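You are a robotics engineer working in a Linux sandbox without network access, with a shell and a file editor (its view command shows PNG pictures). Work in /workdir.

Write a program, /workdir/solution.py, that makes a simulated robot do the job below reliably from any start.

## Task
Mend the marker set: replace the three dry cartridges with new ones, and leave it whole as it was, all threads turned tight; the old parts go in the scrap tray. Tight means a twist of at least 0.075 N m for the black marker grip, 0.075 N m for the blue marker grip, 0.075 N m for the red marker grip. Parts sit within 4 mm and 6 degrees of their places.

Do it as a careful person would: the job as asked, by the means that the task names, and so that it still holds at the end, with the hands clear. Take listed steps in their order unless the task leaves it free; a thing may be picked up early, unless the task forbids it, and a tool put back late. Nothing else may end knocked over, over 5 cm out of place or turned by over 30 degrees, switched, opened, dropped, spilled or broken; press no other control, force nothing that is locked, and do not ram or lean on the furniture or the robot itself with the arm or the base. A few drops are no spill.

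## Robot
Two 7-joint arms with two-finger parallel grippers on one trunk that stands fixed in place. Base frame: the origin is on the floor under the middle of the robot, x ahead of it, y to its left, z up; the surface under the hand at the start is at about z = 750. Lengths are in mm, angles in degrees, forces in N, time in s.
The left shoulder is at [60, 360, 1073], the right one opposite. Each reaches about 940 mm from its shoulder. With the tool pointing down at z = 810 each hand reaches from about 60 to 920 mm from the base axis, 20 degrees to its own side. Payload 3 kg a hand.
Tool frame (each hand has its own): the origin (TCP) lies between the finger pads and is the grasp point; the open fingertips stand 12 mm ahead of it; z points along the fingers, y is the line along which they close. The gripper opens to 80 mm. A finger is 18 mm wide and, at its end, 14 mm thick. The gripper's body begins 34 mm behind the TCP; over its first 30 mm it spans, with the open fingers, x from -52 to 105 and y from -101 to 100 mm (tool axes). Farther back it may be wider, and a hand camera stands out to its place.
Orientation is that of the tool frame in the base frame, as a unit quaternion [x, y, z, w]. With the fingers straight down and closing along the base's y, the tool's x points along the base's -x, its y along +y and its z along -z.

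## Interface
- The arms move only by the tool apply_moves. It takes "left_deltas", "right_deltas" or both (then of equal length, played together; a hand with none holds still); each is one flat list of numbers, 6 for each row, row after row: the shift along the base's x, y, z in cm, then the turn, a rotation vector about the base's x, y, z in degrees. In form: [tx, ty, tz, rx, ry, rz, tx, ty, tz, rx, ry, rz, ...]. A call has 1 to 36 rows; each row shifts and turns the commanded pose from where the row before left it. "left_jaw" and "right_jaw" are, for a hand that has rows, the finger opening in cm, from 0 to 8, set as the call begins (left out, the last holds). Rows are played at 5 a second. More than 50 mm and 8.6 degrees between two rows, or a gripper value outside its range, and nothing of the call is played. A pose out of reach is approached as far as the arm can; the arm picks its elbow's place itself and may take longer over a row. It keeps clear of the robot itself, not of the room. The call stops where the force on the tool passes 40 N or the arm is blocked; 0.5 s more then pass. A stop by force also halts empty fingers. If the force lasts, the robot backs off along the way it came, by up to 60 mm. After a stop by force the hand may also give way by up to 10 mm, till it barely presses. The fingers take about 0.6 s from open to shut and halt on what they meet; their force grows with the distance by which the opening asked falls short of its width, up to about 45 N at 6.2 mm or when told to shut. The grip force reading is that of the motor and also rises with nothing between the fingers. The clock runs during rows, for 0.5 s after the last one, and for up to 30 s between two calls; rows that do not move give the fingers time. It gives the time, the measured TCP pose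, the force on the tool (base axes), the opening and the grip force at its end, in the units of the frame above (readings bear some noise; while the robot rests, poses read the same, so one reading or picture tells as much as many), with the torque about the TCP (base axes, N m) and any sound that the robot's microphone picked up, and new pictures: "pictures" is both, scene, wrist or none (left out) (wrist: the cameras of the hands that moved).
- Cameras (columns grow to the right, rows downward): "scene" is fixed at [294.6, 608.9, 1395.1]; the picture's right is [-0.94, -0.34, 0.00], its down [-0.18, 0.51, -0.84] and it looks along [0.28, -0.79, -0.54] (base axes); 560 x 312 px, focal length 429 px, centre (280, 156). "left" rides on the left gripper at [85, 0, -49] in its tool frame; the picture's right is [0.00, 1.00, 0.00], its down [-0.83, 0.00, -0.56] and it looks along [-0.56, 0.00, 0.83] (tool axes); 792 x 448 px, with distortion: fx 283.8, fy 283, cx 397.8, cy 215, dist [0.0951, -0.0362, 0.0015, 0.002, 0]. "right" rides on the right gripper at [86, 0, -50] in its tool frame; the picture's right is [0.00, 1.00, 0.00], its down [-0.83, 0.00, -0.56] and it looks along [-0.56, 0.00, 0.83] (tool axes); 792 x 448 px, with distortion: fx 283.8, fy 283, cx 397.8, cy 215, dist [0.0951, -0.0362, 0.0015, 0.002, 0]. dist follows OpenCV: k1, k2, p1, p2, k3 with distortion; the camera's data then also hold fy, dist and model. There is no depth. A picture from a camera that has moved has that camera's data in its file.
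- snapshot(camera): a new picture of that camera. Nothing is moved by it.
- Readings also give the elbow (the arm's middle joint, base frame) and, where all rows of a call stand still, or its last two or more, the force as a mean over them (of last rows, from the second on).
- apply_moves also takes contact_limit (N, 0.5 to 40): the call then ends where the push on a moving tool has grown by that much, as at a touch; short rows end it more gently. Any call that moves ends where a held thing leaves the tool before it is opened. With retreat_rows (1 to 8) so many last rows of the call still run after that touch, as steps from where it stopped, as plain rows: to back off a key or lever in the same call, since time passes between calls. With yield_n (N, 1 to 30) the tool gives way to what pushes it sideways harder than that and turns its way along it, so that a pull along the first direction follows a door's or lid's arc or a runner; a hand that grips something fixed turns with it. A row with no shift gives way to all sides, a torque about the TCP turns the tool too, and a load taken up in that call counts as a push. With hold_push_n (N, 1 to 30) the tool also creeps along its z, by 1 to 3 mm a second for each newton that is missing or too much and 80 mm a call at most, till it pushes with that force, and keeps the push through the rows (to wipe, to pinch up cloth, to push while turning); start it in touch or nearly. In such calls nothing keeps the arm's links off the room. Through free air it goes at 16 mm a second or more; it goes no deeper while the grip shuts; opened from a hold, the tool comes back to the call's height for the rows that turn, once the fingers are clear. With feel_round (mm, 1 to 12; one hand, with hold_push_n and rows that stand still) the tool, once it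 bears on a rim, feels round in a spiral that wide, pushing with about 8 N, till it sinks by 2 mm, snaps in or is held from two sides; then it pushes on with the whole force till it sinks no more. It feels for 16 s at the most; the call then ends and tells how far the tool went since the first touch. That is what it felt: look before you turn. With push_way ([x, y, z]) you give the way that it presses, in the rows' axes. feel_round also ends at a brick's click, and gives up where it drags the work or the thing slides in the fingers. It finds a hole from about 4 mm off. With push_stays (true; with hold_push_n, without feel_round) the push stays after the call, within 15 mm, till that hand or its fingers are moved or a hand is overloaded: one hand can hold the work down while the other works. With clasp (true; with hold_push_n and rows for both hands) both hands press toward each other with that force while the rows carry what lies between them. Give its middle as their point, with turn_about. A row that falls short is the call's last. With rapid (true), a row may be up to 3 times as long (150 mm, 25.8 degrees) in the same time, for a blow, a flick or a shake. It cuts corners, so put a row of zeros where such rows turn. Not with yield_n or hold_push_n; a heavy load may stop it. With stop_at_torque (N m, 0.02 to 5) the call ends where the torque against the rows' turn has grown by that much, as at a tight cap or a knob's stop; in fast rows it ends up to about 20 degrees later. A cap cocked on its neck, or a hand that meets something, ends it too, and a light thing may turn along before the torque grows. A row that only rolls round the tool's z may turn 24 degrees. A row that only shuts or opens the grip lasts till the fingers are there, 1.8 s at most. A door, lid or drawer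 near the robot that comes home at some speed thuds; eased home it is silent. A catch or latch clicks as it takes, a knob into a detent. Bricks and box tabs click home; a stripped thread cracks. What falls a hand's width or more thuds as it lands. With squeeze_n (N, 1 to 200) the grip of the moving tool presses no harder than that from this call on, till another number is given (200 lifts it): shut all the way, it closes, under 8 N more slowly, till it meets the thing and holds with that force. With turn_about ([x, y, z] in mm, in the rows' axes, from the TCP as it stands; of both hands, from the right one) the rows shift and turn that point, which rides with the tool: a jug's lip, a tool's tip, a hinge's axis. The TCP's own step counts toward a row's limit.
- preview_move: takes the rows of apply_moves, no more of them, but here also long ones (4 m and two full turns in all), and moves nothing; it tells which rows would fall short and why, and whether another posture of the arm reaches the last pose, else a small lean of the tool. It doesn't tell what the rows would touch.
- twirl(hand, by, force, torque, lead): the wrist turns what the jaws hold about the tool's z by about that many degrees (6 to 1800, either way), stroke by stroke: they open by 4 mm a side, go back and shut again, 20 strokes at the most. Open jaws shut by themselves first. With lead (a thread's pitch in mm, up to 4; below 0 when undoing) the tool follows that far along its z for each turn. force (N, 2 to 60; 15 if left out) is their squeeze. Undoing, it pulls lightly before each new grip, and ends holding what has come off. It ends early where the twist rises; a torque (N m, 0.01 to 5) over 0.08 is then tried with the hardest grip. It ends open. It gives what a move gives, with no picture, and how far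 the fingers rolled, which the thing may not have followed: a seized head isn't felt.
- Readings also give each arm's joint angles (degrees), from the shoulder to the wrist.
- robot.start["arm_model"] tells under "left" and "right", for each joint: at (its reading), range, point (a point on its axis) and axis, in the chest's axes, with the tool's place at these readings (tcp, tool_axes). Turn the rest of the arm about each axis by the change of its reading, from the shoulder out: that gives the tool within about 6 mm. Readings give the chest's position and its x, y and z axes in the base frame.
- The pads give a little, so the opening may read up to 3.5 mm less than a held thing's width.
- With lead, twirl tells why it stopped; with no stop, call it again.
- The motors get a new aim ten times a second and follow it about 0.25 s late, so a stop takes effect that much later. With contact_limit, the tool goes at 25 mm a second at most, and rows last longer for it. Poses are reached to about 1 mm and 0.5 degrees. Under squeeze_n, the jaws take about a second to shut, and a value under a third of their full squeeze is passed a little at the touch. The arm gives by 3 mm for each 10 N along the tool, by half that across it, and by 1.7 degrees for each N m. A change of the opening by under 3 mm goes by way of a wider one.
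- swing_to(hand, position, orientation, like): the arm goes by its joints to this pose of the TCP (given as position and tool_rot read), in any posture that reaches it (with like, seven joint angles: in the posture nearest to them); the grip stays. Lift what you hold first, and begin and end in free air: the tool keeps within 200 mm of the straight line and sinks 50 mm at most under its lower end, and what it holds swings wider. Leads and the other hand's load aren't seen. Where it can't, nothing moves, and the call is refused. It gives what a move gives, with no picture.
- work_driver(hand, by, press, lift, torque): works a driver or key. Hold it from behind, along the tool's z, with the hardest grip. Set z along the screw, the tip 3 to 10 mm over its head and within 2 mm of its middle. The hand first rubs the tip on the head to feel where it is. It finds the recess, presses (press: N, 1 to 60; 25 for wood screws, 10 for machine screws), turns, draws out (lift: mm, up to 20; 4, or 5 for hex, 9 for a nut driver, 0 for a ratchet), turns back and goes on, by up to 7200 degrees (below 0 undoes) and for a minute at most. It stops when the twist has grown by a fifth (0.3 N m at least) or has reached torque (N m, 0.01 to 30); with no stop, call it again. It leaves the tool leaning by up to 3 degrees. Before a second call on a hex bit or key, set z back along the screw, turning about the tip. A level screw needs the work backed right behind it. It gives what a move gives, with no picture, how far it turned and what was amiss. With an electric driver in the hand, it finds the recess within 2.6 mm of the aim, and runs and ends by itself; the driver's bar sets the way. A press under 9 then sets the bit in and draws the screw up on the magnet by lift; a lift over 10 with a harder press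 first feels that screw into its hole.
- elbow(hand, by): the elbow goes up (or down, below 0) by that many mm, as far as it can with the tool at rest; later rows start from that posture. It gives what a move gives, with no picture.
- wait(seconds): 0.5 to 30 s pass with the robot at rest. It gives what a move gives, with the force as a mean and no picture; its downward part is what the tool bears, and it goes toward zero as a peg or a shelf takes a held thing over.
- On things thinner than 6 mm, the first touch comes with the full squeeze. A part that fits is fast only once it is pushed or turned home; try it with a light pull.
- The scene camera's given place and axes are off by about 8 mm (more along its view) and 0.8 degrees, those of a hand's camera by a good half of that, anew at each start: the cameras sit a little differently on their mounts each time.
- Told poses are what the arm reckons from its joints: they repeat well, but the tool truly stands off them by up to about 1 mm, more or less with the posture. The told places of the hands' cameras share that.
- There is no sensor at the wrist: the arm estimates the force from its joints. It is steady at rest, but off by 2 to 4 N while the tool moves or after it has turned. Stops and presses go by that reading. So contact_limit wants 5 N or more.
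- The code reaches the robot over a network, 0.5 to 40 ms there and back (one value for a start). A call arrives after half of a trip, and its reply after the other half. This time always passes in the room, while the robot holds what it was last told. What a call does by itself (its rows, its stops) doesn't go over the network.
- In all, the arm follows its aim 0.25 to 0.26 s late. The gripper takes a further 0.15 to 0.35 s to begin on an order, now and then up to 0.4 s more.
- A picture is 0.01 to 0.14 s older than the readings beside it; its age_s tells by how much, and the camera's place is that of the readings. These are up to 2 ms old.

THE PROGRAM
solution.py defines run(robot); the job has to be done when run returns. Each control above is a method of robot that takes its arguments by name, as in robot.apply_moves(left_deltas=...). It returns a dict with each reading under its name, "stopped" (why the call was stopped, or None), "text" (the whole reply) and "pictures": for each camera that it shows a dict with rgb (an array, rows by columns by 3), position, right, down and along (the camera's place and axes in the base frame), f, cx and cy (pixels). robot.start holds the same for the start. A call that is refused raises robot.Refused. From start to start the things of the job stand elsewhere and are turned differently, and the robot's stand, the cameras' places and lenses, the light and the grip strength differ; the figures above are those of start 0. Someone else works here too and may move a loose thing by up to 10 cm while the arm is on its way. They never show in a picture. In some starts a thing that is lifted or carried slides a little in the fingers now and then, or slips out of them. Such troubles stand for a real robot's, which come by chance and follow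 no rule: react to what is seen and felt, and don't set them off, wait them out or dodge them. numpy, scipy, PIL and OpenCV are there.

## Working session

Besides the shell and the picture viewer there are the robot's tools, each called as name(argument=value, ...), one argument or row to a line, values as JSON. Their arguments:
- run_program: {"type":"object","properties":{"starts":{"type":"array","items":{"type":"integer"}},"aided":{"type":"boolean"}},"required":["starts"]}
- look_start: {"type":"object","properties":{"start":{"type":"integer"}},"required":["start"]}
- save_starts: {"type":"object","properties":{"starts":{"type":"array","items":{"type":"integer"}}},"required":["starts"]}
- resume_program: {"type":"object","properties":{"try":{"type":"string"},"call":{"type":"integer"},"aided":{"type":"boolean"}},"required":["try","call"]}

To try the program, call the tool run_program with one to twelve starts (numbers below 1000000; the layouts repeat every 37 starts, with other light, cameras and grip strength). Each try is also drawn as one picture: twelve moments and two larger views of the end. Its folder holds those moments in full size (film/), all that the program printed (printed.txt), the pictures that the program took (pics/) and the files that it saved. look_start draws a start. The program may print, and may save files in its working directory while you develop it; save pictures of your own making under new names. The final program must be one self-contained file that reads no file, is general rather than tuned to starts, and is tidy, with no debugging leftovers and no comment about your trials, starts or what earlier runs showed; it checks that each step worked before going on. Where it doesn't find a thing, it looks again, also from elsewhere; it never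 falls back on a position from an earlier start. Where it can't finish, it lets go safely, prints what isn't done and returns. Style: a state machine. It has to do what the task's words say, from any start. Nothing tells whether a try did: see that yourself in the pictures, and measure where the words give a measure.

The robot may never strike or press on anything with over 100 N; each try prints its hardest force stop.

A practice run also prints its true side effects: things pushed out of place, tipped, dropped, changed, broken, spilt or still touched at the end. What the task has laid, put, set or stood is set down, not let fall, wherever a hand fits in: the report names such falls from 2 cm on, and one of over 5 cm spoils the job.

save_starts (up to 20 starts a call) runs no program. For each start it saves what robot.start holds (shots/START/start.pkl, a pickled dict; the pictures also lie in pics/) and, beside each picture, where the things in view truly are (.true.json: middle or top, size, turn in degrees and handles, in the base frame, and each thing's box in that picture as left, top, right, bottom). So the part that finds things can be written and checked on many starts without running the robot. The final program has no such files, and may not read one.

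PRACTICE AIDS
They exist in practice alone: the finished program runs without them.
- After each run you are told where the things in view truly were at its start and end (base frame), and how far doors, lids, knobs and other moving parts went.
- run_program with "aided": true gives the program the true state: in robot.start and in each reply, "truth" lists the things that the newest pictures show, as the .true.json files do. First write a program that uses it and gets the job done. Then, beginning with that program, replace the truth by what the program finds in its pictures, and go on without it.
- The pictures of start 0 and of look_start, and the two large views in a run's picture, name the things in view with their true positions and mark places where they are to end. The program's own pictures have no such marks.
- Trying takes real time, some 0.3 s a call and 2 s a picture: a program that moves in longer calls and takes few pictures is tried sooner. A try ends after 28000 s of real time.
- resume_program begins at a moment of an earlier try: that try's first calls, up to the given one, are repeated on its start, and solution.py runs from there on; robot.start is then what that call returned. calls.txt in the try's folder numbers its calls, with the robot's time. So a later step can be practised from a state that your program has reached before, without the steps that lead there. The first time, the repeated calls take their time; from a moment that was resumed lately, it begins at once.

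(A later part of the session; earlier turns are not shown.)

```bash
cd /workdir && cat src/70_job.py
```

```text
# ------------------------------------------------------------------------------------------------------------- the job

LIGHT_SQUEEZE, TWIRL_SQUEEZE, SQUEEZE, FIRM_SQUEEZE = 7.0, 20.0, 22.0, 40.0
TWIST_ASKED, BARREL_PLAY, BY_THE_CAP = 1.7 * TWIST_NEEDED, 3.5, GRIP_HOLD + 6.0
# Poses to look from, for the right hand: ahead of, left of and above the holder, then yaw and tilt.
CLOSE_VIEWS = ((-75, -30, 185, 0, 30), (-25, -75, 190, -25, 0), (-30, -20, 190, 85, 0), (-55, -45, 190, 185, 0))
WIDE_VIEWS = ((-40, 70, 250, -15, 0), (-40, -90, 250, -15, 0), (20, -70, 230, 70, 0))
OTHER_VIEWS = ((-10, 120, 220, -50, 0), (-70, 0, 280, 0, 10), (0, -180, 230, 30, 0), (0, -20, 230, 130, 0))
MOST_TRIES = 6


class State(Enum):
    SURVEY, CHOOSE, UNSCREW, PARK, FETCH, SCRAP, LAY, INSERT, FIT, TIGHTEN, INSPECT, RECOVER, GIVE_UP, END = range(14)


class Job:
    """The state machine: each state is a method that gives the next state, or raises Stuck."""

    def __init__(self, robot):
        self.robot = robot
        self.arms = [Arm(robot, name) for name in SIDE]
        self.bench = Bench()
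        self.eyes = Eyes(self.bench)
        self.plan = Planner(self.bench, self.arms)
        self.arm, self.surveyed = self.arms[0], False
        self.stick = self.hold = self.choice = None

    def run(self):
        state, tries = State.SURVEY, Counter()
        while state is not State.END:
            tries[state, self.stick] += state is not State.CHOOSE
            if tries[state, self.stick] > MOST_TRIES:
                state = State.GIVE_UP
            try:
                self.choice = None
                state = getattr(self, state.name.lower())()
            except (Stuck, self.robot.Refused) as trouble:
                print(f"{state.name.lower()}: {trouble}")
                if self.choice:
                    self.plan.failed.append(self.choice)
                state = State.END if state is State.GIVE_UP else State.RECOVER
        self.report()

    # ---- moves that all states share

    def use(self, arm):
        """Makes this the working arm, with the other one out of the way."""
        for other in self.arms:
            if other is not arm and np.linalg.norm(other.pose.p - other.home.p) > 20:
                self.arm = other
                self.travel(other.home)
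        self.arm = arm or self.arm

    def check_load(self):
        """Notes where the held stick is now, if it is still held."""
        arm, stick = self.arm, self.stick
        if self.hold is not None:
            if arm.width < stick.radius:
                stick.place, self.hold = "lost", None
                raise Stuck(f"the {stick.name} has slipped out of the fingers")
            if stick.kind == "grip" and arm.width < 2 * CAP_RADIUS + 0.5 and along_of(self.hold) < BY_THE_CAP:
                self.hold = held_at(angle_of(self.hold), GRIP_LENGTH - 8.0)
                raise Stuck(f"the {stick.name} has slid in the fingers")
            stick.foot, stick.axis = arm.pose.p + arm.axes @ self.hold.foot, arm.axes @ self.hold.axis

    def move(self, *path, **options):
        arrived = self.arm.move(*path, **options)
        self.check_load()
        return arrived

    def feel(self, goal, **options):
        """Goes toward the goal by touch; gives how far short of it the hand ends."""
        arrived = self.arm.feel(goal, **options)
        self.check_load()
        return 0.0 if arrived else np.linalg.norm(self.arm.pose.p - goal.p)

    def try_travel(self, goal, onward=()):
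        """Goes to the goal above everything, if the arm can get there and further along the onward path."""
        arm = self.arm
        skin = hand_skin(max(arm.width, GRIP_OPENING))
        if self.hold is not None:
            skin = np.vstack([skin, stick_skin(self.stick, self.hold)])
        elif abs(arm.aim.tilt) < 1.0:
            arm.raise_elbow()
        for _ in range(3):
            path = next((route for route in self.plan.routes(arm, goal, skin) if arm.can_follow([*route, *onward])), None)
            if path is None:
                break
            arrived = self.move(*path)
            arm.note_drift()
            if arrived and np.linalg.norm(arm.pose.p - goal.p) < 6.0:
                return True
        return False

    def travel(self, goal):
        if not self.try_travel(goal):
            raise Stuck(f"the {self.arm.name} hand finds no way to {np.round(goal.p)}")

    def above(self, pose, by):
        return pose._replace(p=at_height(pose.p, max(pose.p[2] + by, self.bench.table + 135.0)))

    def approach(self, choose, height, purpose, aside=None):
        """Goes above the best pose that an arm can really reach, or aside of that, and gives that choice."""
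        self.plan.refused = []
        for _ in range(10):
            choice = choose()
            if choice.cost >= HOPELESS:
                break
            self.use(choice.arm)
            hover = self.above(choice.pose, height)
            if self.try_travel(aside(choice.pose) if aside else hover, [hover, choice.pose]):
                self.choice = choice
                return choice
            self.plan.refused.append(choice)
        raise Stuck(f"no hand can reach a pose to {purpose} the {self.stick.name}")

    def carry(self, planning, height, purpose, aside=None):
        """Brings the held stick above the pose that the planning picks, and gives that pose."""
        return self.approach(lambda: planning(self.arm, self.stick, self.hold), height, purpose, aside).pose

    def look(self):
        view = self.arm.look()
        self.check_load()
        if self.hold is not None:
            view.load = [self.stick.body()]
        return view

    def measure_load(self, view):
        """Learns how the stick sits in the fingers."""
        view.load = []
        self.hold = self.eyes.see_held(view, self.stick, self.hold)
        self.check_load()

    def look_from(self, stations):
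        arm, views = self.arm, []
        for ahead, left, up, yaw, tilt in stations:
            offset = (ahead, arm.side * left, up)
            if self.try_travel(Pose(self.bench.by_holder(*offset) if self.bench.holder else WORK_AREA + offset, arm.side * yaw, tilt)):
                views.append(self.look())
        return views

    def find(self, turns=()):
        """Sees the stick from here.  With views from further turns of the wrist, the camera's errors cancel."""
        start, views = self.arm.aim, [self.look()]
        for turn in turns:
            self.move(start._replace(yaw=start.yaw + turn))
            views.append(self.look())
        if turns:
            self.move(start)
        if not self.eyes.see_stick(views, self.stick):
            if self.stick.place == "tray":
                self.stick.place = "lost"
            raise Stuck(f"the {self.stick.name} is not where it should be")

    def find_holder(self, view):
        """True if the holder is in its place, False if it has shifted a little."""
        before = self.bench.holder
        if not self.eyes.see_holder([view]):
            raise Stuck("the holder is not where it was")
        return np.linalg.norm(self.bench.holder.p - before.p) < 6.0

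    def take(self, choose, squeeze, turns=()):
        """Grips the stick, after a look from just above it; plans anew if it has been moved."""
        stick = self.stick
        near = 50.0 if stick.kind == "grip" else 28.0
        for _ in range(3):
            if stick.place == "lost":
                break
            _, arm, planned, hold = self.approach(choose, max(near + 8.0, 45.0), "grip")
            hover, opening = arm.aim, opening_for(stick, hold)
            if abs(opening - arm.width) > 3.0:
                arm.open(opening)
            self.find(turns)
            grasp = pose_on(stick, hold, planned.yaw)
            if np.linalg.norm(grasp.p - planned.p) > 6.0 or abs(grasp.yaw - planned.yaw) > 6.0:
                continue
            self.move(raised(grasp, near))
            if self.feel(grasp, shift=10.0) < 3.0:
                arm.shut(squeeze)
                if abs(arm.width - 2 * stick.radius + 0.8) < 2.8:
                    return closed(hold)
                arm.open(opening)
            self.move(hover)
        raise Stuck(f"the {stick.name} cannot be gripped")

    def let_go(self, opening, place):
        self.stick.place, self.hold = place, None
        self.arm.open(opening)

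    def put_down(self, pose, opening, place):
        """Lowers the held stick till it rests, lets go, and sees that it has stayed."""
        beyond = 10.0 if self.stick.upright else 5.0
        self.move(raised(pose, 60.0))
        if self.feel(raised(pose, 16.0), shift=10.0) > 0:
            raise Stuck(f"something is in the way of the {self.stick.name}")
        if self.feel(raised(pose, -beyond), shift=4.0) == 0 and beyond > 5.0:
            raise Stuck(f"there is no table under the {self.stick.name}")
        self.let_go(opening, place)
        self.move(self.above(pose, 110.0))
        self.find()

    def rise(self):
        arm = self.arm
        if self.hold is not None and self.stick.place != "hand":
            self.hold = None
        if self.hold is None and arm.width < GRIP_OPENING - 3.0:
            arm.open(GRIP_OPENING)
        self.move(raised(arm.aim, max(self.bench.table + 190.0 - arm.aim.p[2], 0.0)), shift=15.0)

    def screw(self, first, way, count):
        """One more full stroke after count of them; the hand follows what is left of the thread."""
        arm, grip = self.arm, self.stick
        thread = THREAD_TURN * (grip.marker.loose == (way < 0))
        start, end = (raised(first, way * THREAD_PITCH * min(n * 2 * HALF_STROKE, thread) / 360) for n in (count, count + 1))
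        if count:
            arm.open(GRIP_OPENING)
            arm.move(start)
            arm.shut(SQUEEZE)
        if abs(arm.width - 2 * GRIP_RADIUS) > 4.0 or not arm.move(end._replace(yaw=start.yaw + 2 * way * HALF_STROKE)):
            raise Stuck(f"the {grip.name} cannot be turned")
        return (count + 1) * 2 * HALF_STROKE > thread

    def due(self):
        """The next step and its stick.

        All grips come off first, so that the hands have room; they go back on last.  A stick that is hemmed in waits.
        """
        steps = ((State.UNSCREW, "grip", lambda m: m.grip.place == "barrel" and m.new.place != "barrel"),
                 (State.FETCH, "dry", lambda m: m.grip.place != "barrel" and m.dry.place != "tray"),
                 (State.FETCH, "new", lambda m: "barrel" not in (m.grip.place, m.dry.place, m.new.place)),
                 (State.TIGHTEN, "grip", lambda m: m.grip.place == "barrel" and m.loose),
                 (State.FETCH, "grip", lambda m: m.grip.place != "barrel" and m.new.place == "barrel"))
        self.plan.refused = []
        for (state, kind, is_due), stick in product(steps, sorted(self.bench.sticks[::-1], key=lambda s: s.upright)):
            if stick.kind == kind and is_due(stick.marker) and not stick.given_up:
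                if stick.place not in ("table", "tray") or self.plan.fetching(stick).cost < HOPELESS:
                    return state, stick
        return State.INSPECT, None

    # ---- the states

    def survey(self):
        """Finds the markers, learns how each hand's camera sits, and finds the cartridges and the tray."""
        views = [View(self.robot.start["pictures"][arm.name], arm) for arm in self.arms]
        if not self.eyes.search_holder(views if self.bench.holder is None else self.look_from(WIDE_VIEWS)):
            if not self.eyes.search_holder(self.look_from(OTHER_VIEWS)):
                raise Stuck("the markers are not to be seen")
        for arm in self.arms:
            self.use(arm)
            close = self.look_from(CLOSE_VIEWS)
            if not self.eyes.calibrate(arm, close):
                raise Stuck("the views of the holder do not agree")
            views += close
        for view in views:
            view.remount()
        wide = self.look_from(WIDE_VIEWS)
        missing = self.eyes.search_all(wide)
        self.eyes.map_table(views + wide)
        self.surveyed = True
        return State.RECOVER if missing else State.CHOOSE

    def choose(self):
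        if self.hold is None:
            state, self.stick = self.due()
            return state
        if self.stick.kind == "dry":
            return State.SCRAP
        if is_crosswise(self.hold):
            return State.LAY
        if self.stick.kind == "new":
            return State.INSERT
        return State.FIT if self.stick.marker.new.place == "barrel" and along_of(self.hold) < BY_THE_CAP else State.PARK

    def unscrew(self):
        grip = self.stick
        hold = self.take(lambda: self.plan.screwing(grip, 1), FIRM_SQUEEZE, turns=(120.0, 240.0))
        first = self.arm.aim
        for count in range(7):
            if self.screw(first, 1, count):
                self.hold, grip.marker.loose, end = hold, True, self.arm.aim
                self.move(raised(end, 18.0), shift=9.0)
                if self.eyes.shows_cartridge(self.look()):
                    grip.place = "hand"
                    self.move(raised(end, 38.0), shift=10.0)
                    return State.CHOOSE
                self.feel(end)
                self.hold, grip.marker.loose = None, False
        raise Stuck(f"the {grip.name} does not come off")

    def park(self):
        """The grey grip is looked at from further back, where it does not show against the grey holder."""
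        pose = self.carry(self.plan.parking, 0.0, "set down", lambda p: self.above(p._replace(p=p.p - 95.0 * heading(p.yaw)), 0.0))
        foot = pose.p + tool_axes(*pose[1:]) @ self.hold.foot
        self.measure_load(self.look())
        self.travel(self.above(pose, 0.0))
        if not self.find_holder(self.look()):
            return State.PARK
        self.put_down(pose_for(self.hold, foot, pose.yaw), GRIP_OPENING, "table")
        return State.CHOOSE

    def fetch(self):
        stick = self.stick
        self.hold = self.take(lambda: self.plan.fetching(stick), SQUEEZE)
        lift, stick.place = MOUTH - BORE_FLOOR + 15.0 if stick.place == "barrel" else 45.0, "hand"
        self.move(raised(self.arm.aim, lift), shift=15.0)
        return State.CHOOSE

    def scrap(self):
        expected = self.bench.tray
        self.carry(self.plan.scrapping, 120.0, "scrap")
        if not self.eyes.see_tray([self.look()]):
            raise Stuck("the tray is not where it was")
        if np.linalg.norm(self.bench.tray.p - expected.p) > 10.0:
            return State.SCRAP
        pose = self.plan.scrapping(self.arm, self.stick, self.hold).pose
        self.travel(self.above(pose, 120.0))
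        self.put_down(pose, LET_GO_OPENING, "tray")
        return State.CHOOSE

    def lay(self):
        """Lays a stick that could only be taken crosswise where it can be taken properly."""
        self.put_down(self.carry(self.plan.laying, 120.0, "lay down"), opening_for(self.stick, self.hold), "table")
        return State.CHOOSE

    def insert(self):
        arm, new, depth = self.arm, self.stick, MOUTH - BORE_FLOOR
        yaw = self.carry(self.plan.seating, depth + 38.0, "put in", lambda pose: self.plan.showing(arm, pose, self.hold)).yaw
        view = self.look()
        if not self.find_holder(view):
            return State.INSERT
        self.measure_load(view)
        for ahead in (0.7, 3.5, -2.0):
            pose = pose_for(self.hold, self.bench.seat(new) + ahead * heading(yaw), yaw)
            self.move(at_level(pose, arm.aim), raised(pose, depth + 8.0))
            if self.feel(raised(pose, depth - 12.0), shift=3.0) == 0 and self.feel(raised(pose, 2.0), shift=10.0) < 6.0:
                self.let_go(LET_GO_OPENING, "barrel")
                self.move(self.above(pose, 45.0))
                self.find()
                return State.CHOOSE
            self.move(raised(pose, depth + 10.0))
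        self.move(raised(pose, depth + 38.0))
        raise Stuck(f"the {new.name} does not go into its barrel")

    def fit(self):
        """Once the grip is well down over the cartridge it is let go: its thread may have caught and would lift the barrel."""
        arm, grip, standout = self.arm, self.stick, BORE_FLOOR + INK_LENGTH - MOUTH
        yaw = self.carry(self.plan.seating, 51.0, "put on").yaw
        view = self.look()
        if not self.find_holder(view):
            return State.FIT
        self.measure_load(view)
        for ahead in (0.0, 2.5, -2.5):
            pose = pose_for(self.hold, self.bench.seat(grip) + ahead * heading(yaw), yaw)
            self.move(raised(pose, 34.0))
            if self.feel(raised(pose, -4.0), shift=4.0) < 4.0 + standout / 2:
                self.let_go(GRIP_OPENING, "barrel")
                self.move(raised(pose, 58.0))
                self.bench.settle_sticks()
                return State.CHOOSE
            self.move(raised(arm.aim, 34.0 + pose.p[2] - arm.aim.p[2]))
        raise Stuck(f"the {grip.name} does not go onto its barrel")

    def tighten(self):
        grip = self.stick
        self.take(lambda: self.plan.screwing(grip, -1), SQUEEZE, turns=(-120.0, -240.0))
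        arm, first = self.arm, self.arm.aim
        for count in range(3):
            self.screw(first, -1, count)
        arm.open(GRIP_OPENING)
        arm.move(arm.aim._replace(yaw=first.yaw - HALF_STROKE))
        if not any(arm.twirl(TWIRL_SQUEEZE, TWIST_ASKED) for _ in range(4)):
            raise Stuck(f"the {grip.name} does not get tight")
        grip.marker.loose = False
        arm.shut(LIGHT_SQUEEZE)
        arm.move(arm.aim._replace(yaw=arm.aim.yaw + BARREL_PLAY))
        arm.open(GRIP_OPENING)
        self.move(raised(arm.aim, 60.0))
        self.bench.settle_sticks()
        self.find()
        return State.CHOOSE

    def inspect(self):
        """A last look at everything; what is found out of its place is dealt with again."""
        self.eyes.search_all(self.look_from(WIDE_VIEWS))
        if self.due()[1]:
            return State.CHOOSE
        self.use(None)
        return State.END

    def recover(self):
        """Rises clear, looks round, and finds whatever has been moved or lost."""
        self.rise()
        if not self.surveyed:
            return State.SURVEY
        views = self.look_from(WIDE_VIEWS)
        if self.eyes.search_all(views):
            missing = self.eyes.search_all(views + self.look_from(OTHER_VIEWS))
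            if missing and (self.stick is None or self.stick.name in missing):
                raise Stuck(f"not to be seen: {', '.join(missing)}")
        return State.CHOOSE

    def give_up(self):
        """Sets down what the hand holds and leaves that stick alone from now on."""
        stick = self.stick
        if self.hold is not None:
            with suppress(Stuck):
                (self.park if is_end_on(stick, self.hold) else self.lay)()
        if self.hold is not None:
            self.feel(self.arm.aim._replace(p=at_height(self.arm.aim.p, self.bench.table)))
            self.let_go(GRIP_OPENING, "lost")
        self.rise()
        if stick is None:
            self.use(None)
            return State.END
        stick.given_up = True
        return State.CHOOSE

    def report(self):
        for marker in self.bench.markers:
            undone = [text for text, done in (("its dry cartridge is not in the tray", marker.dry.place == "tray"),
                                              ("it has no new cartridge", marker.new.place == "barrel"),
                                              ("its grip is not on tight", marker.grip.place == "barrel" and not marker.loose))
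                      if not done]
            print(f"{marker.colour} marker: {', '.join(undone) or 'mended'}")


def run(robot):
    Job(robot).run()
```

```bash
cd /workdir && ls runs/024_start36 && ls runs/024_start36/pics | head -150 | tr '\n' ' ' && echo && cat runs/024_start36/printed.txt | tail -30 && head -c 3000 runs/024_start36/calls.txt
```

```text
calls.txt
film
film.png
pics
printed.txt
solution.py
000_left.json 000_left.png 000_right.json 000_right.png 000_scene.json 000_scene.png 006_right.json 006_right.png 010_right.json 010_right.png 013_right.json 013_right.png 018_right.json 018_right.png 027_left.json 027_left.png 031_left.json 031_left.png 035_left.json 035_left.png 040_left.json 040_left.png 046_left.json 046_left.png 049_left.json 049_left.png 054_left.json 054_left.png 062_right.json 062_right.png 064_right.json 064_right.png 067_right.json 067_right.png 085_right.json 085_right.png 091_right.json 091_right.png 094_right.json 094_right.png 103_right.json 103_right.png 107_right.json 107_right.png 109_right.json 109_right.png 111_right.json 111_right.png 129_right.json 129_right.png 134_right.json 134_right.png 137_right.json 137_right.png 146_right.json 146_right.png 149_right.json 149_right.png 151_right.json 151_right.png 153_right.json 153_right.png 171_right.json 171_right.png 175_right.json 175_right.png 179_right.json 179_right.png 187_right.json 187_right.png 193_right.json 193_right.png 201_right.json 201_right.png 211_right.json 211_right.png 221_right.json 221_right.png 229_right.json 229_right.png 237_right.json 237_right.png 242_right.json 242_right.png 249_right.json 249_right.png 258_right.json 258_right.png 262_right.json 262_right.png 270_right.json 270_right.png 276_right.json 276_right.png 280_right.json 280_right.png 288_right.json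 288_right.png 294_right.json 294_right.png 299_right.json 299_right.png 306_right.json 306_right.png 312_right.json 312_right.png 319_left.json 319_left.png 326_left.json 326_left.png 339_right.json 339_right.png 341_right.json 341_right.png 343_right.json 343_right.png 366_right.json 366_right.png 369_right.json 369_right.png 376_right.json 376_right.png 386_right.json 386_right.png 388_right.json 388_right.png 390_right.json 390_right.png 412_right.json 412_right.png 416_right.json 416_right.png 423_right.json 423_right.png 432_right.json 432_right.png 434_right.json 434_right.png 436_right.json 436_right.png 459_right.json 459_right.png 462_right.json 462_right.png 465_right.json 465_right.png 468_right.json 468_right.png 
red marker: mended
blue marker: mended
black marker: mended
1 3.9 s preview_move
2 7.0 s apply_moves
3 7.1 s preview_move
4 9.6 s apply_moves
5 10.4 s apply_moves
6 10.5 s preview_move
7 12.6 s apply_moves
8 13.4 s apply_moves
9 13.5 s preview_move
10 17.6 s apply_moves
11 18.4 s apply_moves
12 19.4 s elbow
13 19.5 s preview_move
14 23.2 s apply_moves
15 24.0 s apply_moves
16 31.8 s elbow
17 31.9 s preview_move
18 38.0 s apply_moves
19 38.1 s preview_move
20 42.5 s apply_moves
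21 43.2 s apply_moves
22 43.3 s preview_move
23 45.4 s apply_moves
24 46.1 s apply_moves
25 46.3 s preview_move
26 50.4 s apply_moves
27 51.2 s apply_moves
28 52.2 s elbow
29 52.3 s preview_move
30 56.1 s apply_moves
31 56.8 s apply_moves
32 65.3 s elbow
33 65.5 s preview_move
34 72.0 s apply_moves
35 72.7 s apply_moves
36 72.8 s preview_move
37 74.8 s apply_moves
38 75.5 s apply_moves
39 76.8 s elbow
40 76.8 s preview_move
41 80.2 s apply_moves
42 80.9 s apply_moves
43 85.2 s preview_move
44 89.1 s apply_moves
45 89.2 s preview_move
46 92.7 s apply_moves
47 93.9 s apply_moves
48 94.7 s apply_moves
49 96.4 s apply_moves
50 97.2 s apply_moves
51 98.9 s apply_moves
52 99.7 s apply_moves
53 102.4 s apply_moves
54 103.4 s apply_moves
55 106.0 s apply_moves
56 107.3 s apply_moves
57 110.2 s apply_moves
58 111.4 s apply_moves
59 114.3 s apply_moves
60 116.0 s apply_moves
61 119.1 s apply_moves
62 120.2 s apply_moves
63 123.2 s apply_moves
64 124.7 s apply_moves
65 127.6 s apply_moves
66 128.6 s apply_moves
67 129.3 s apply_moves
68 130.3 s apply_moves
69 131.1 s preview_move
70 137.8 s apply_moves
71 138.6 s apply_moves
72 138.8 s preview_move
73 140.5 s apply_moves
74 141.2 s apply_moves
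75 142.2 s apply_moves
76 144.5 s apply_moves
77 146.2 s apply_moves
78 147.0 s apply_moves
79 148.4 s apply_moves
80 149.8 s apply_moves
81 150.9 s apply_moves
82 151.6 s apply_moves
83 151.8 s preview_move
84 154.7 s apply_moves
85 155.5 s apply_moves
86 157.2 s apply_moves
87 158.0 s apply_moves
88 159.7 s apply_moves
89 160.4 s apply_moves
90 163.2 s apply_moves
91 164.2 s apply_moves
92 166.7 s apply_moves
93 168.1 s apply_moves
94 171.0 s apply_moves
95 172.1 s apply_moves
96 175.1 s apply_moves
97 176.8 s apply_moves
98 179.8 s apply_moves
99 180.7 s apply_moves
100 183.6 s apply_moves
101 185.4 s apply_moves
102 188.5 s apply_moves
103 189.4 s apply_moves
104 190.1 s apply_moves
105 191.1 s apply_moves
106 191.9 s preview_move
107 198.6 s apply_moves
108 199.4 s apply_moves
109 200.3 s preview_move
110 202.2 s apply_moves
111 202.9 s apply_moves
112 203.9 s apply_moves
113 206.1 s apply_moves
114 207.9 s apply_moves
115 208.6 s apply_moves
116 209.9 s apply_moves
117 211.3 s apply_moves
118 212.5 s apply_moves
119 213.2 s apply_moves
120 213.4 s preview_move
121 215.9 s apply_moves
122 216.7 s apply_moves
123 218.4 s apply_moves
124 219.1 s apply_moves
125 220.9 s apply_moves
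126 221.6 s apply_moves
127 224.4 s apply_moves
128 225.3 s apply_moves
129 227.8 s apply_moves
130 229.0 s apply_moves
131 231.9 s apply_moves
132 233.3 s apply_moves
133 2
```

```bash
cd /workdir && cat src/10_head.py src/30_arm.py
```

```text
"""Refill three markers: grips off, dry cartridges to the tray, new ones in, grips back on and tight.

Lengths are in mm, angles in degrees, forces in N, twists in N m.  A hand's pose is its TCP, a yaw about the
vertical and a tilt; the fingers always close along a level line.  With yaw 0 and tilt 0 they point down and the
camera is on the robot's side; a positive tilt points them away from the camera's side.
"""
from collections import Counter, namedtuple
from contextlib import suppress
from enum import Enum
from itertools import permutations, product

import cv2
import numpy as np
from scipy.spatial.transform import Rotation

UP = np.array([0.0, 0.0, 1.0])
SIDE = {"right": 1, "left": -1}
COLOURS = ("red", "blue", "black")

# Sizes of the parts.  Heights count from the table, or from the part's own foot.
TABLE_GUESS = 750.0
HOLDER_HALF, HOLDER_TOP, HOLDER_SHIFT = (28.0, 90.0), 34.0, -4.0
SOCKET_PITCH = 58.0
BARREL_RADIUS, NECK_RADIUS, SHOULDER, MOUTH, BORE_FLOOR = 11.8, 8.5, 73.4, 79.4, 9.4
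GRIP_RADIUS, GRIP_GREY, GRIP_LENGTH, CAP_RADIUS, CAP_TAPER = 11.0, 36.5, 70.0, 9.15, 0.94
THREAD_PITCH, THREAD_TURN = 2.0, 730.0
INK_RADIUS, INK_BODY, INK_LENGTH, INK_PLUG, PLUG_TAPER, INK_FOOT = 6.0, 5.8, 95.0, 9.0, 0.9, 5.0
BLOCK_HALF, BLOCK_TOP = (30.0, 62.0), 30.0
TRAY_HALF, TRAY_CORNER, TRAY_RIM, TRAY_FLOOR, TRAY_WALL = (62.5, 50.0), 10.0, 22.0, 4.0, 3.0

# How the parts are held: the grip by its upper edge with the cap just under the palm, a cartridge near its top.
GRIP_HOLD, LYING_GRIP_HOLD, INK_HOLD = 38.5, 26.0, 86.5
FINGERTIP, FINGER_HALF = 12.0, 9.0
TWIST_NEEDED = 0.075

Pose = namedtuple("Pose", "p yaw tilt")


class Stuck(Exception):
    """A step cannot be carried out."""


def unit(v):
    return v / np.maximum(np.linalg.norm(v, axis=-1, keepdims=True), 1e-9)


def dot(a, b):
    return np.sum(a * b, axis=-1, keepdims=True)


def wrap(angle, period=360.0):
    return (angle + period / 2) % period - period / 2


def heading(yaw):
    """The level unit vector at this yaw."""
    a = np.radians(yaw)
    return np.stack([np.cos(a), np.sin(a), np.zeros_like(a)], -1)


def bearing(v):
    return np.degrees(np.arctan2(v[..., 1], v[..., 0]))


def at_height(p, z):
    return p * (1.0, 1.0, 0.0) + z * UP


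def rotation(vector):
    return Rotation.from_rotvec(vector, degrees=True).as_matrix()


def turned(yaw):
    """Axes, as columns, of a thing that stands upright at this yaw."""
    return np.stack([heading(yaw), heading(yaw + 90.0), UP], -1)


def tool_axes(yaw, tilt):
    """The tool's axes as columns; takes arrays too."""
    yaw, tilt = np.broadcast_arrays(np.asarray(yaw, float), np.asarray(tilt, float))
    ahead, c, s = heading(yaw), np.cos(np.radians(tilt))[..., None], np.sin(np.radians(tilt))[..., None]
    return np.stack([-c * ahead - s * UP, heading(yaw + 90.0), s * ahead - c * UP], -1)


# ------------------------------------------------------------------------------------------------------------ the arms

ROW_SHIFT, ROW_TURN, ROW_ROLL, MAX_ROWS = 40.0, 7.6, 22.0, 36


def between(a, b, share):
    return Pose(*(u + share * (v - u) for u, v in zip(a, b)))


def raised(pose, by):
    return pose._replace(p=pose.p + by * UP)


def at_level(pose, other):
    return pose._replace(p=at_height(pose.p, other.p[2]))


def steps_along(start, path, shift=ROW_SHIFT, roll=ROW_ROLL):
    """The path cut into poses that lie one row apart."""
    poses = []
    for goal in path:
        swing, tip = goal.yaw - start.yaw, goal.tilt - start.tilt
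        way = np.linalg.norm(goal.p - start.p)
        only_rolls = max(abs(start.tilt), abs(goal.tilt)) < 0.3 and way < 2
        count = int(np.ceil(max(way / shift, np.hypot(swing, tip) / (roll if only_rolls else ROW_TURN), 1)))
        poses += [between(start, goal, (k + 1) / count) for k in range(count)]
        start = goal
    return poses


def stacked(poses):
    return Pose(*(np.array(column) for column in zip(*poses)))


class Arm:
    """One arm with its gripper and camera."""

    def __init__(self, robot, name):
        start = robot.start
        self.robot, self.name, self.side = robot, name, SIDE[name]
        self.shoulder = start["chest position"] + start["arm_model"][name]["point"][0] @ np.array(start["chest axes"])
        self.home = Pose(np.array([620.0, -510.0 * self.side, 1010.0]), 0.0, 0.0)
        self.camera_error = np.zeros(6)
        self.read(start)
        self.aim, self.drift = self.pose, np.zeros(6)
        self.eye = (start["pictures"][name]["position"] - self.pose.p) @ self.axes

    def read(self, reply):
        self.reply = reply
        p = np.array(reply[f"{self.name}_position"], float)
        self.axes = Rotation.from_quat(reply[f"{self.name}_tool_rot"]).as_matrix()
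        rough_yaw = bearing(p - self.shoulder) - self.side * reply[f"{self.name}_joint angles"][6]
        yaw = rough_yaw + wrap(bearing(self.axes[:, 1]) - 90.0 - rough_yaw)
        self.pose = Pose(p, yaw, np.degrees(np.arctan2(self.axes[:, 2] @ heading(yaw), -self.axes[2, 2])))
        self.width = reply[f"{self.name}_grip_width"]

    def strain(self, pose):
        return strain(self.shoulder, self.side, *pose)

    def clearance(self, pose, skin, blocks, table):
        return clearance(self.shoulder, self.side, *pose, skin, blocks, table)

    def rows(self, poses):
        p, axes, rows = self.aim.p + self.drift[:3], rotation(self.drift[3:]) @ tool_axes(*self.aim[1:]), []
        for goal in poses:
            turn = Rotation.from_matrix(tool_axes(*goal[1:]) @ axes.T).as_rotvec(degrees=True)
            rows += [float(v) for v in (*(goal.p - p) / 10, *turn)]
            p, axes = goal.p, tool_axes(*goal[1:])
        return rows

    def note_drift(self):
        """In free air, most of the gap between aim and reading is drift; the next row takes it out."""
        turn = Rotation.from_matrix(self.axes @ tool_axes(*self.aim[1:]).T).as_rotvec(degrees=True)
        if np.linalg.norm(self.pose.p - self.aim.p) > 4.0 or np.linalg.norm(turn) > 1.2:
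            self.aim = self.pose
        else:
            self.drift = 0.7 * np.concatenate([self.pose.p - self.aim.p, turn])

    def send(self, poses, opening=None, **options):
        """Plays one row for each pose and keeps track of the pose that the arm aims at."""
        if opening is not None:
            options[f"{self.name}_jaw"] = opening / 10
        self.read(self.robot.apply_moves(**{f"{self.name}_deltas": self.rows(poses)}, **options))
        self.drift = np.zeros(6)
        if not self.reply["stopped"]:
            self.aim = poses[-1]
            return True
        way = stacked([between(a, b, share) for a, b in zip([self.aim] + poses, poses) for share in np.linspace(0, 1, 51)])
        miss = np.linalg.norm(way.p - self.pose.p, axis=1) + 0.3 * np.hypot(way.yaw - self.pose.yaw, way.tilt - self.pose.tilt)
        self.aim = Pose(*(v[np.argmin(miss)] for v in way)) if miss.min() < 3.0 else self.pose
        return False

    def move(self, *path, shift=ROW_SHIFT, roll=ROW_ROLL, **options):
        """Follows the path; False if the move was stopped."""
        poses = steps_along(self.aim, path, shift, roll)
        return all(self.send(poses[first:first + MAX_ROWS], **options) for first in range(0, len(poses), MAX_ROWS))

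    def can_follow(self, path):
        poses = steps_along(self.aim, path)
        poses = poses[:-1][::len(poses) // (MAX_ROWS - 1) + 1] + poses[-1:]
        return "every row is in reach" in self.robot.preview_move(**{f"{self.name}_deltas": self.rows(poses)})["text"]

    def feel(self, goal, shift=6.0):
        """Goes to the goal by touch; False if something is in the way.  A touch counts when it repeats."""
        origin, touched = self.aim, None
        for attempt in range(6):
            if self.move(goal, shift=shift, contact_limit=5 + attempt // 2):
                return True
            if touched is not None and np.linalg.norm(self.pose.p - touched) < 1.2:
                break
            touched, shift = self.pose.p, 2.0
            self.move(between(self.aim, origin, min(1.0, 3.0 / max(np.linalg.norm(touched - origin.p), 0.1))))
        return False

    def open(self, opening):
        self.send([self.aim], opening)

    def shut(self, force):
        self.send([self.aim] * 2, 0.0, squeeze_n=force)

    def twirl(self, squeeze, torque):
        """Screws down what lies between the fingers; True once the twist has risen to the torque."""
        self.read(self.robot.twirl(hand=self.name, by=200, force=squeeze, torque=torque, lead=THREAD_PITCH))
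        self.aim = self.pose._replace(tilt=0.0)
        return "rose to the torque" in (self.reply["stopped"] or "")

    def raise_elbow(self):
        """Tilted poses push the elbow aside; this brings it back over the shoulder."""
        if 25.0 < abs(self.reply[f"{self.name}_joint angles"][2]):
            self.read(self.robot.elbow(hand=self.name, by=400))
            self.note_drift()

    def look(self):
        self.send([self.aim], pictures="wrist")
        self.note_drift()
        return View(self.reply["pictures"][self.name], self)
```

```bash
cd /workdir && cat src/55_eyes.py
```

```text
# ------------------------------------------------------------------------------------------------- finding the things

WORK_AREA, WORK_REACH, MOVE_REACH = np.array([620.0, 0.0, TABLE_GUESS]), 420.0, 300.0
WIDE = (16.0, 6.0, 3.0)
ALL_ORDERS = tuple(permutations((-SOCKET_PITCH, 0.0, SOCKET_PITCH)))
NO_MATCH, HOLDER_FIT = Match(None, None, 0.0, 0.0), (0.45, 60.0)


def round_contrasts(shapes, lowest=0.0):
    """What a stack of round shapes looks like: each one against what is beside it, and against the next one."""
    contrasts, bands = [], []
    for shape in shapes:
        colour, low = shape.colour.replace("grey", "white"), max(shape.low, lowest)
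        heights = np.linspace(low, shape.high, 3 + int((shape.high - low) / 25))[1:-1]
        beside = 1.5 * (np.abs(shape.outline).max() + 2.0) * heading(np.arange(0, 360, 90))
        contrasts += [(colour, z * UP, z * UP + side) for z in heights for side in beside]
        bands.append((colour, heights * UP[:, None]))
    for (lower, below), (upper, above) in zip(bands, bands[1:]):
        contrasts += [(lower, below[:, -1], above[:, 0]), (upper, above[:, 0], below[:, -1])] * 3
    return contrasts


def flat_contrasts(half, height, colour):
    """What the top of a box looks like: just inside its sides against just outside."""
    contrasts = []
    for out, along in (((1, 0), (0, 1)), ((-1, 0), (0, 1)), ((0, 1), (1, 0)), ((0, -1), (1, 0))):
        for share in (-0.7, -0.25, 0.25, 0.7):
            point = np.append(half * (out + share * np.array(along)), height)
            contrasts.append((colour, point - 7.0 * np.append(out, 0), point + 9.0 * np.append(out, 0)))
    return contrasts


def best_match(matches):
    return max(matches, key=lambda match: match.support, default=NO_MATCH)


def is_good(match, support=0.42, count=25.0):
    return match.support > support and match.count > count


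def median_of(layers):
    """The median over the first axis, without NaNs; NaN where there is no value."""
    return np.ma.median(np.ma.masked_invalid(layers), axis=0).filled(np.nan)


class Eyes:
    """Keeps the bench up to date from pictures.  To see is to look at the known place, to search is to look round."""

    def __init__(self, bench):
        self.bench, self.table_heights = bench, []

    def spot(self, match):
        return Spot(at_height(match.place.p, self.bench.table), bearing(match.place.axes[:, 0]))

    def fit_flat(self, views, shapes, spot, others=(), slack=1.0, reaches=(12.0, 3.0)):
        def arrange(change):
            return Place(spot.p + change[:3], turned(spot.yaw + change[3])), [view.camera for view in views]

        return fit(views, shapes, arrange, (4.0, 4.0, slack, 2.0), others, reaches)

    def fit_stick(self, views, stick, place):
        """An upright stick may shift; one that lies may also turn, and one that leans on something may do so more or less."""
        lying, others = place.axes[2, 2] < 0.95, self.bench.bodies(skip=stick)
        spread = (4.0, 4.0, 4.0, 5.0, 6.0) if lying and abs(place.axes[2, 2]) > 0.1 else (4.0, 4.0, 0.7, 5.0, 1.0)
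        middle, level = to_world(place, stick.length / 2 * UP), unit(np.cross(UP, place.axes[:, 2]))

        def arrange(change):
            axes = rotation(change[3] * UP + change[4] * level) @ place.axes if lying else place.axes
            return Place(middle + change[:3] - stick.length / 2 * axes[:, 2], axes), [view.camera for view in views]

        return fit(views, stick.shapes, arrange, spread[:5 if lying else 3], others)

    # ---- the holder with the markers, and the table

    def holder_guesses(self, view, orders, rise):
        """Spots of the holder, with the markers' sockets, that agree with a red and a blue marker in the view."""
        bench, found = self.bench, []
        middle, reach = (bench.holder.p, MOVE_REACH) if bench.holder else (WORK_AREA, WORK_REACH)
        for marker in bench.markers[:2]:
            barrel, _, *above = marker.shapes()
            shapes = [barrel] + above[:2] * (marker.grip.place == "barrel")
            found.append(scan([view], round_contrasts(shapes, HOLDER_TOP), middle + rise * UP, reach, [np.eye(3)]))
        for (_, red), (_, blue), sockets in product(*found, orders):
            yaw = wrap(bearing(blue.p - red.p) - 90.0, 180.0)
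            left = heading(yaw + 90.0)
            if abs((blue.p - red.p) @ left - (sockets[1] - sockets[0])) < 10.0:
                yield Spot((red.p + blue.p - (sockets[0] + sockets[1]) * left) / 2, yaw), sockets

    def holder_in(self, view, orders):
        """The best match of the holder and its sockets.  To a camera that sits off its place it seems higher or lower."""
        best = NO_MATCH, None
        for rise in (0.0, -12.0, 12.0, -24.0, 24.0):
            for spot, sockets in self.holder_guesses(view, orders, rise):
                match = self.fit_flat([view], self.bench.holder_shapes(sockets), spot, slack=10.0, reaches=WIDE)
                if is_good(match, *HOLDER_FIT) and match.support > best[0].support:
                    best = match, sockets
            if best[0].support > 0.7:
                break
        return best

    def search_holder(self, views, orders=ALL_ORDERS):
        """Gives the views that agree on the order of the markers, each with the holder's place as it shows there."""
        found = [(view, match, sockets) for view in views for match, sockets in [self.holder_in(view, orders)] if sockets]
        if not found:
            return []
        order = max(orders, key=lambda o: sum(match.support for _, match, sockets in found if sockets == o))
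        found = [(view, match) for view, match, sockets in found if sockets == order]
        for marker, socket in zip(self.bench.markers, order):
            marker.socket = socket
        self.set_holder(best_match(match for _, match in found))
        return found

    def set_holder(self, match):
        self.bench.holder = self.spot(match)
        self.bench.settle_sticks()

    def calibrate(self, arm, views):
        """Learns how the hand's camera sits, and the table's height, from views of the holder from several sides."""
        bench, found = self.bench, self.search_holder(views)
        if len(found) < 2:
            return False
        yaw, spread = bench.holder.yaw, np.array([8.0, 8.0, 3.0, 4.0, 4.0, 9.0])
        terms = np.vstack([np.hstack([np.eye(3), -view.told.axes]) for view, _ in found])
        gaps = np.concatenate([match.place.p - bench.holder.p for _, match in found])
        rough = np.linalg.solve(terms.T @ terms + np.diag(spread ** -2), terms.T @ gaps)

        def error(change):
            return np.append(arm.camera_error[:3] + rough[3:] + change[3:6], change[6:9])

        def arrange(change):
            return Place(bench.holder.p + rough[:3] + change[:3], turned(yaw + change[9])), [v.mounted(error(change)) for v in views]

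        match = fit(views, bench.holder_shapes(), arrange, (*spread, 0.6, 0.6, 0.6, 3.0), reaches=WIDE)
        if not is_good(match, 0.65):
            return False
        self.table_heights.append(match.place.p[2])
        arm.camera_error, bench.table = error(match.change), np.mean(self.table_heights)
        self.set_holder(match)
        return True

    def see_holder(self, views):
        bench = self.bench
        match = self.fit_flat(views, bench.holder_shapes(), bench.holder, bench.bodies(skip=bench.holder))
        if is_good(match, *HOLDER_FIT):
            self.set_holder(match)
        return is_good(match, *HOLDER_FIT)

    def map_table(self, views):
        """Marks as bare where the table looks, in most views, as it does round the holder."""
        bench, line = self.bench, np.arange(-MOVE_REACH, MOVE_REACH, MAP_STEP)
        points = bench.holder.p + np.stack([*np.meshgrid(line, line, indexing="ij"), np.zeros((len(line),) * 2)], -1)
        ring = np.abs(gap_to(points, bench.holder_block()) - 20.0) < 10.0
        layers, bodies = [], bench.bodies()
        for view in views:
            colours = np.log(view.colours(points) + 5.0)
            colours[ring] = np.where(hidden(bodies, view.camera.p, points[ring])[:, None], np.nan, colours[ring])
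            layers.append(colours - median_of(colours[ring]))
        look = cv2.blur(np.nan_to_num(median_of(layers), nan=9.0), (3, 3))
        bare = ((np.abs(look[..., 0] - look[..., 2]) < 0.1) & (np.abs(look.mean(-1)) < 0.6)).astype(np.uint8)
        bare = cv2.medianBlur(bare, 5)
        _, patches = cv2.connectedComponents(bare)
        table = patches == np.argmax(np.bincount(patches[ring], bare[ring]))
        room = cv2.distanceTransform(np.pad(table[1:-1, 1:-1], 1).astype(np.uint8), cv2.DIST_L2, 5)
        bench.table_map = TableMap(points[0, 0], MAP_STEP * room)

    def shows_cartridge(self, view):
        """Whether the white body of a dry cartridge shows over the barrel's mouth."""
        foot = at_height(view.tool.p, self.bench.table)
        front = unit(at_height(view.camera.p - foot, 0.0))

        def whiteness(radius, heights):
            points = [foot + radius * front + side * np.cross(UP, front) + z * UP for z in heights for side in (-2, 0, 2)]
            return np.median(likeness(view.colours(np.array(points)), "white"))

        return whiteness(INK_BODY, MOUTH + np.array([3, 4, 5])) - whiteness(BARREL_RADIUS, (50, 56, 62)) > 1.0

    # ---- the tray and the block of new cartridges

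    def search_flat(self, views, shapes, contrasts, others):
        turns = [turned(yaw) for yaw in np.arange(-90.0, 90.0, 10.0)]
        guesses = scan(views, contrasts, self.bench.by_holder(60.0, 0.0), MOVE_REACH, turns, most=6)
        matches = [Match(place, None, 0.0, 0.0) for _, place in guesses]
        for _ in range(3):
            matches = [self.fit_flat(views, shapes, self.spot(match), others, reaches=WIDE) for match in matches]
        return best_match(matches)

    def carry_along(self, place, old, new):
        """Moves the sticks in this place as their tray or block has moved."""
        turn = turned(wrap(new.yaw - old.yaw, 180.0))
        for stick in self.bench.sticks:
            if stick.place == place:
                stick.foot, stick.axis = new.p + turn @ (stick.foot - old.p), turn @ stick.axis

    def see_tray(self, views, search=False):
        bench = self.bench
        match = self.fit_flat(views, TRAY_SHAPES, bench.tray, bench.bodies()) if bench.tray else NO_MATCH
        if search and not is_good(match, 0.62):
            match = self.search_flat(views, TRAY_SHAPES, flat_contrasts(TRAY_HALF, TRAY_RIM, "white"), bench.bodies())
        if is_good(match, 0.62):
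            self.carry_along("tray", bench.tray or self.spot(match), self.spot(match))
            bench.tray = self.spot(match)
        return is_good(match, 0.62)

    def see_block(self, views, search=False):
        bench = self.bench
        others = bench.bodies(skip=bench.ink_block)
        match = self.fit_flat(views, BLOCK_SHAPES, bench.ink_block, others) if bench.ink_block else NO_MATCH
        if search and not is_good(match, 0.5):
            match = best_match([match, self.search_flat(views, BLOCK_SHAPES, flat_contrasts(BLOCK_HALF, BLOCK_TOP, "wood"), others)])
        if is_good(match, 0.35):
            self.carry_along("block", bench.ink_block or self.spot(match), self.spot(match))
            bench.ink_block = self.spot(match)
        return is_good(match, 0.35)

    # ---- grips and cartridges

    def is_free(self, stick, match):
        """Whether no other stick is known to be where the match puts this one."""
        own = to_world(match.place, np.linspace(0.15, 0.85, 8)[:, None] * stick.length * UP)
        for other in self.bench.sticks:
            if other is not stick and other.place not in ("hand", "lost") and (other.kind == "grip") == (stick.kind == "grip"):
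                along = np.clip((own - other.foot) @ other.axis, 0.0, other.length)
                if np.median(np.linalg.norm(own - other.foot - along[:, None] * other.axis, axis=1)) < 1.3 * stick.radius:
                    return False
        return True

    def best_guess(self, views, stick, guesses):
        """Colours and outline both count."""
        fits = [(score, self.fit_stick(views, stick, place)) for score, place in guesses]
        fits = [(score + match.support, match) for score, match in fits if self.is_free(stick, match)]
        return max(fits, key=lambda pair: pair[0], default=(0.0, NO_MATCH))[1]

    def search_upright(self, views, stick, middle, reach, allowed=None, lowest=0.0):
        contrasts = round_contrasts(stick.shapes, lowest)
        return self.best_guess(views, stick, scan(views, contrasts, middle, reach, [np.eye(3)], allowed))

    def search_lying(self, views, stick, middle, reach, allowed, slope=0.0):
        """The stick's lower end rests at the middle's height; its top is the upper end if the slope is positive."""
        half, (run, rise, _) = stick.length / 2 * UP, heading(slope)
        contrasts = [(colour, a - half, b - half) for colour, a, b in round_contrasts(stick.shapes)]
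        turns = [leaning(run * way + rise * UP) for way in heading(np.arange(0.0, 360.0, 8.0))]
        guesses = scan(views, contrasts, middle + stick.radius * UP + abs(rise) * half, reach, turns, allowed, most=30)
        return self.best_guess(views, stick, [(score, place._replace(p=to_world(place, -half))) for score, place in guesses])

    def search_in_block(self, views, stick):
        return self.search_upright(views, stick, self.bench.ink_block.p + INK_FOOT * UP, 65.0, lowest=BLOCK_TOP - INK_FOOT)

    def search_in_tray(self, views, stick):
        tray = self.bench.tray
        inside = Block(*tray, TRAY_HALF, 0.0, np.inf)

        def allowed(points, axes):
            return np.max([gap_to(points + way * stick.length / 2 * axes[:, 2], inside) for way in (1, -1)], 0) < -TRAY_WALL - 1.5

        return self.search_lying(views, stick, tray.p + TRAY_FLOOR * UP, 55.0, allowed)

    def note(self, stick, match, place):
        if is_good(match):
            stick.foot, stick.axis, stick.place = match.place.p, match.place.axes[:, 2], place
        return is_good(match)

    def see_scrap(self, views):
        """Finds all cartridges in the tray anew, since one rolls against another; gives those that show."""
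        laid = [stick for stick in self.bench.sticks if stick.place == "tray"]
        for stick in laid:
            stick.place = "lost"
        shown = [stick for stick in laid if self.note(stick, self.search_in_tray(views, stick), "tray")]
        for stick in laid:
            stick.place = "tray"
        return shown

    def see_stick(self, views, stick):
        """Refreshes the place of the stick, and of what it stands in; False if it is not there."""
        if stick.place == "barrel" and self.see_holder(views) and stick.kind == "dry":
            return True
        if stick.place == "block" and not self.see_block(views):
            return False
        if stick.place == "tray":
            return self.see_tray(views) and stick in self.see_scrap(views)
        match = self.fit_stick(views, stick, stick.body().place)
        if stick.place == "table" and stick.upright and not is_good(match, 0.7):
            match = best_match([match, self.search_upright(views, stick, stick.foot, 30.0)])
            return is_good(match, 0.55) and self.note(stick, match, "table")
        return self.note(stick, match, stick.place)

    def search_stick(self, views, stick):
        """Looks for a loose stick wherever it may have got to.  An unlikely place has to fit better."""
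        bench, middle = self.bench, self.bench.by_holder(40.0, 0.0)

        def stands(points, _):
            return np.abs(bench.height_over_ground(points)) < 2.0

        def rests(points, axes):
            along = np.linspace(-0.45, 0.45, 6) * stick.length
            gaps = np.array([bench.height_over_ground(points + by * axes[:, 2]) for by in along]) - stick.radius
            return (gaps.min(0) > -6.0) & (gaps[:3].min(0) < 7.0) & (gaps[3:].min(0) < 7.0)

        found = [(self.best_guess(views, stick, [(0.0, Place(bench.seat(stick), np.eye(3)))]), "barrel", 0.0)]
        if bench.tray:
            found.append((self.search_in_tray(views, stick), "tray", 0.0))
        for height in (0.0, HOLDER_TOP, BLOCK_TOP):
            found.append((self.search_upright(views, stick, middle + height * UP, MOVE_REACH, stands), "table", 0.0))
        for height, slope, doubt in ((0.0, 0.0, 0.0), (HOLDER_TOP - 1.0, 0.0, 0.05), (0.0, 22.0, 0.2), (0.0, -22.0, 0.2)):
            found.append((self.search_lying(views, stick, middle + height * UP, MOVE_REACH, rests, slope), "table", doubt))
        match, place, doubt = max(found, key=lambda item: item[0].support - item[2])
        return match.support - doubt > 0.5 and self.note(stick, match, place)

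    def search_all(self, views):
        """Finds anew whatever is not where it was; gives the names of the things that do not show."""
        bench, order = self.bench, tuple(marker.socket for marker in self.bench.markers)
        holder_shows = self.see_holder(views) or self.search_holder(views, [order]) and self.see_holder(views)
        tray_shows, block_shows = self.see_tray(views, search=True), self.see_block(views, search=True)
        missing = [name for name, shows in (("holder", holder_shows), ("scrap tray", tray_shows)) if not shows]
        for stick in bench.sticks:
            should_show = stick.place in ("block", "table") or stick.place == "barrel" and holder_shows and not stick.covered
            if stick.place == "lost" or should_show and not self.see_stick(views, stick):
                stick.place = "lost"
                in_block = stick.kind == "new" and block_shows and self.note(stick, self.search_in_block(views, stick), "block")
                if not (in_block or stick.given_up or self.search_stick(views, stick)):
                    missing.append(stick.name)
        return missing

    # ---- what a hand holds

    def fit_held(self, view, stick, hold):
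        """The stick can shift along the pads and turn between them.  Blur may make it look thicker or thinner."""
        def arrange(change):
            turn, swell = view.tool.axes @ rotation((change[4], change[3], 0.0)), 1.0 + change[5] / stick.radius
            return Place(view.tool.p + turn @ (hold.foot + change[:3]), leaning(turn @ hold.axis) * (swell, swell, 1.0)), [view.camera]

        turn_spread = 1.0 if stick.kind == "grip" else 3.0
        return fit([view], stick.shapes, arrange, (1.2, 0.5, 3.0, turn_spread, 0.7, 0.25), reaches=(8.0, 3.0))

    def see_held(self, view, stick, hold):
        """How the stick sits in the fingers, unless it shows end-on.  An unexpected hold has to fit clearly better."""
        if unit(view.arm.eye) @ hold.axis > 0.9:
            return hold
        best = first = self.fit_held(view, stick, hold)
        if first.support < 0.8:
            for slide, turn in product(np.arange(-16, 21, 4), (0, -5, 5, -10, 10, -17, 17)):
                axes = rotation((0.0, turn, 0.0))
                match = self.fit_held(view, stick, Hold(axes @ (hold.foot - slide * hold.axis), axes @ hold.axis))
                shown = min(1.0, match.count / (0.8 * first.count + 1.0))
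                best = best_match([best, match._replace(support=match.support * shown - 0.08 - 0.005 * (abs(slide) + abs(turn) / 2))])
        if not is_good(best, 0.3):
            return hold
        return Hold(to_local(view.tool, best.place.p), best.place.axes[:, 2] @ view.tool.axes)
```

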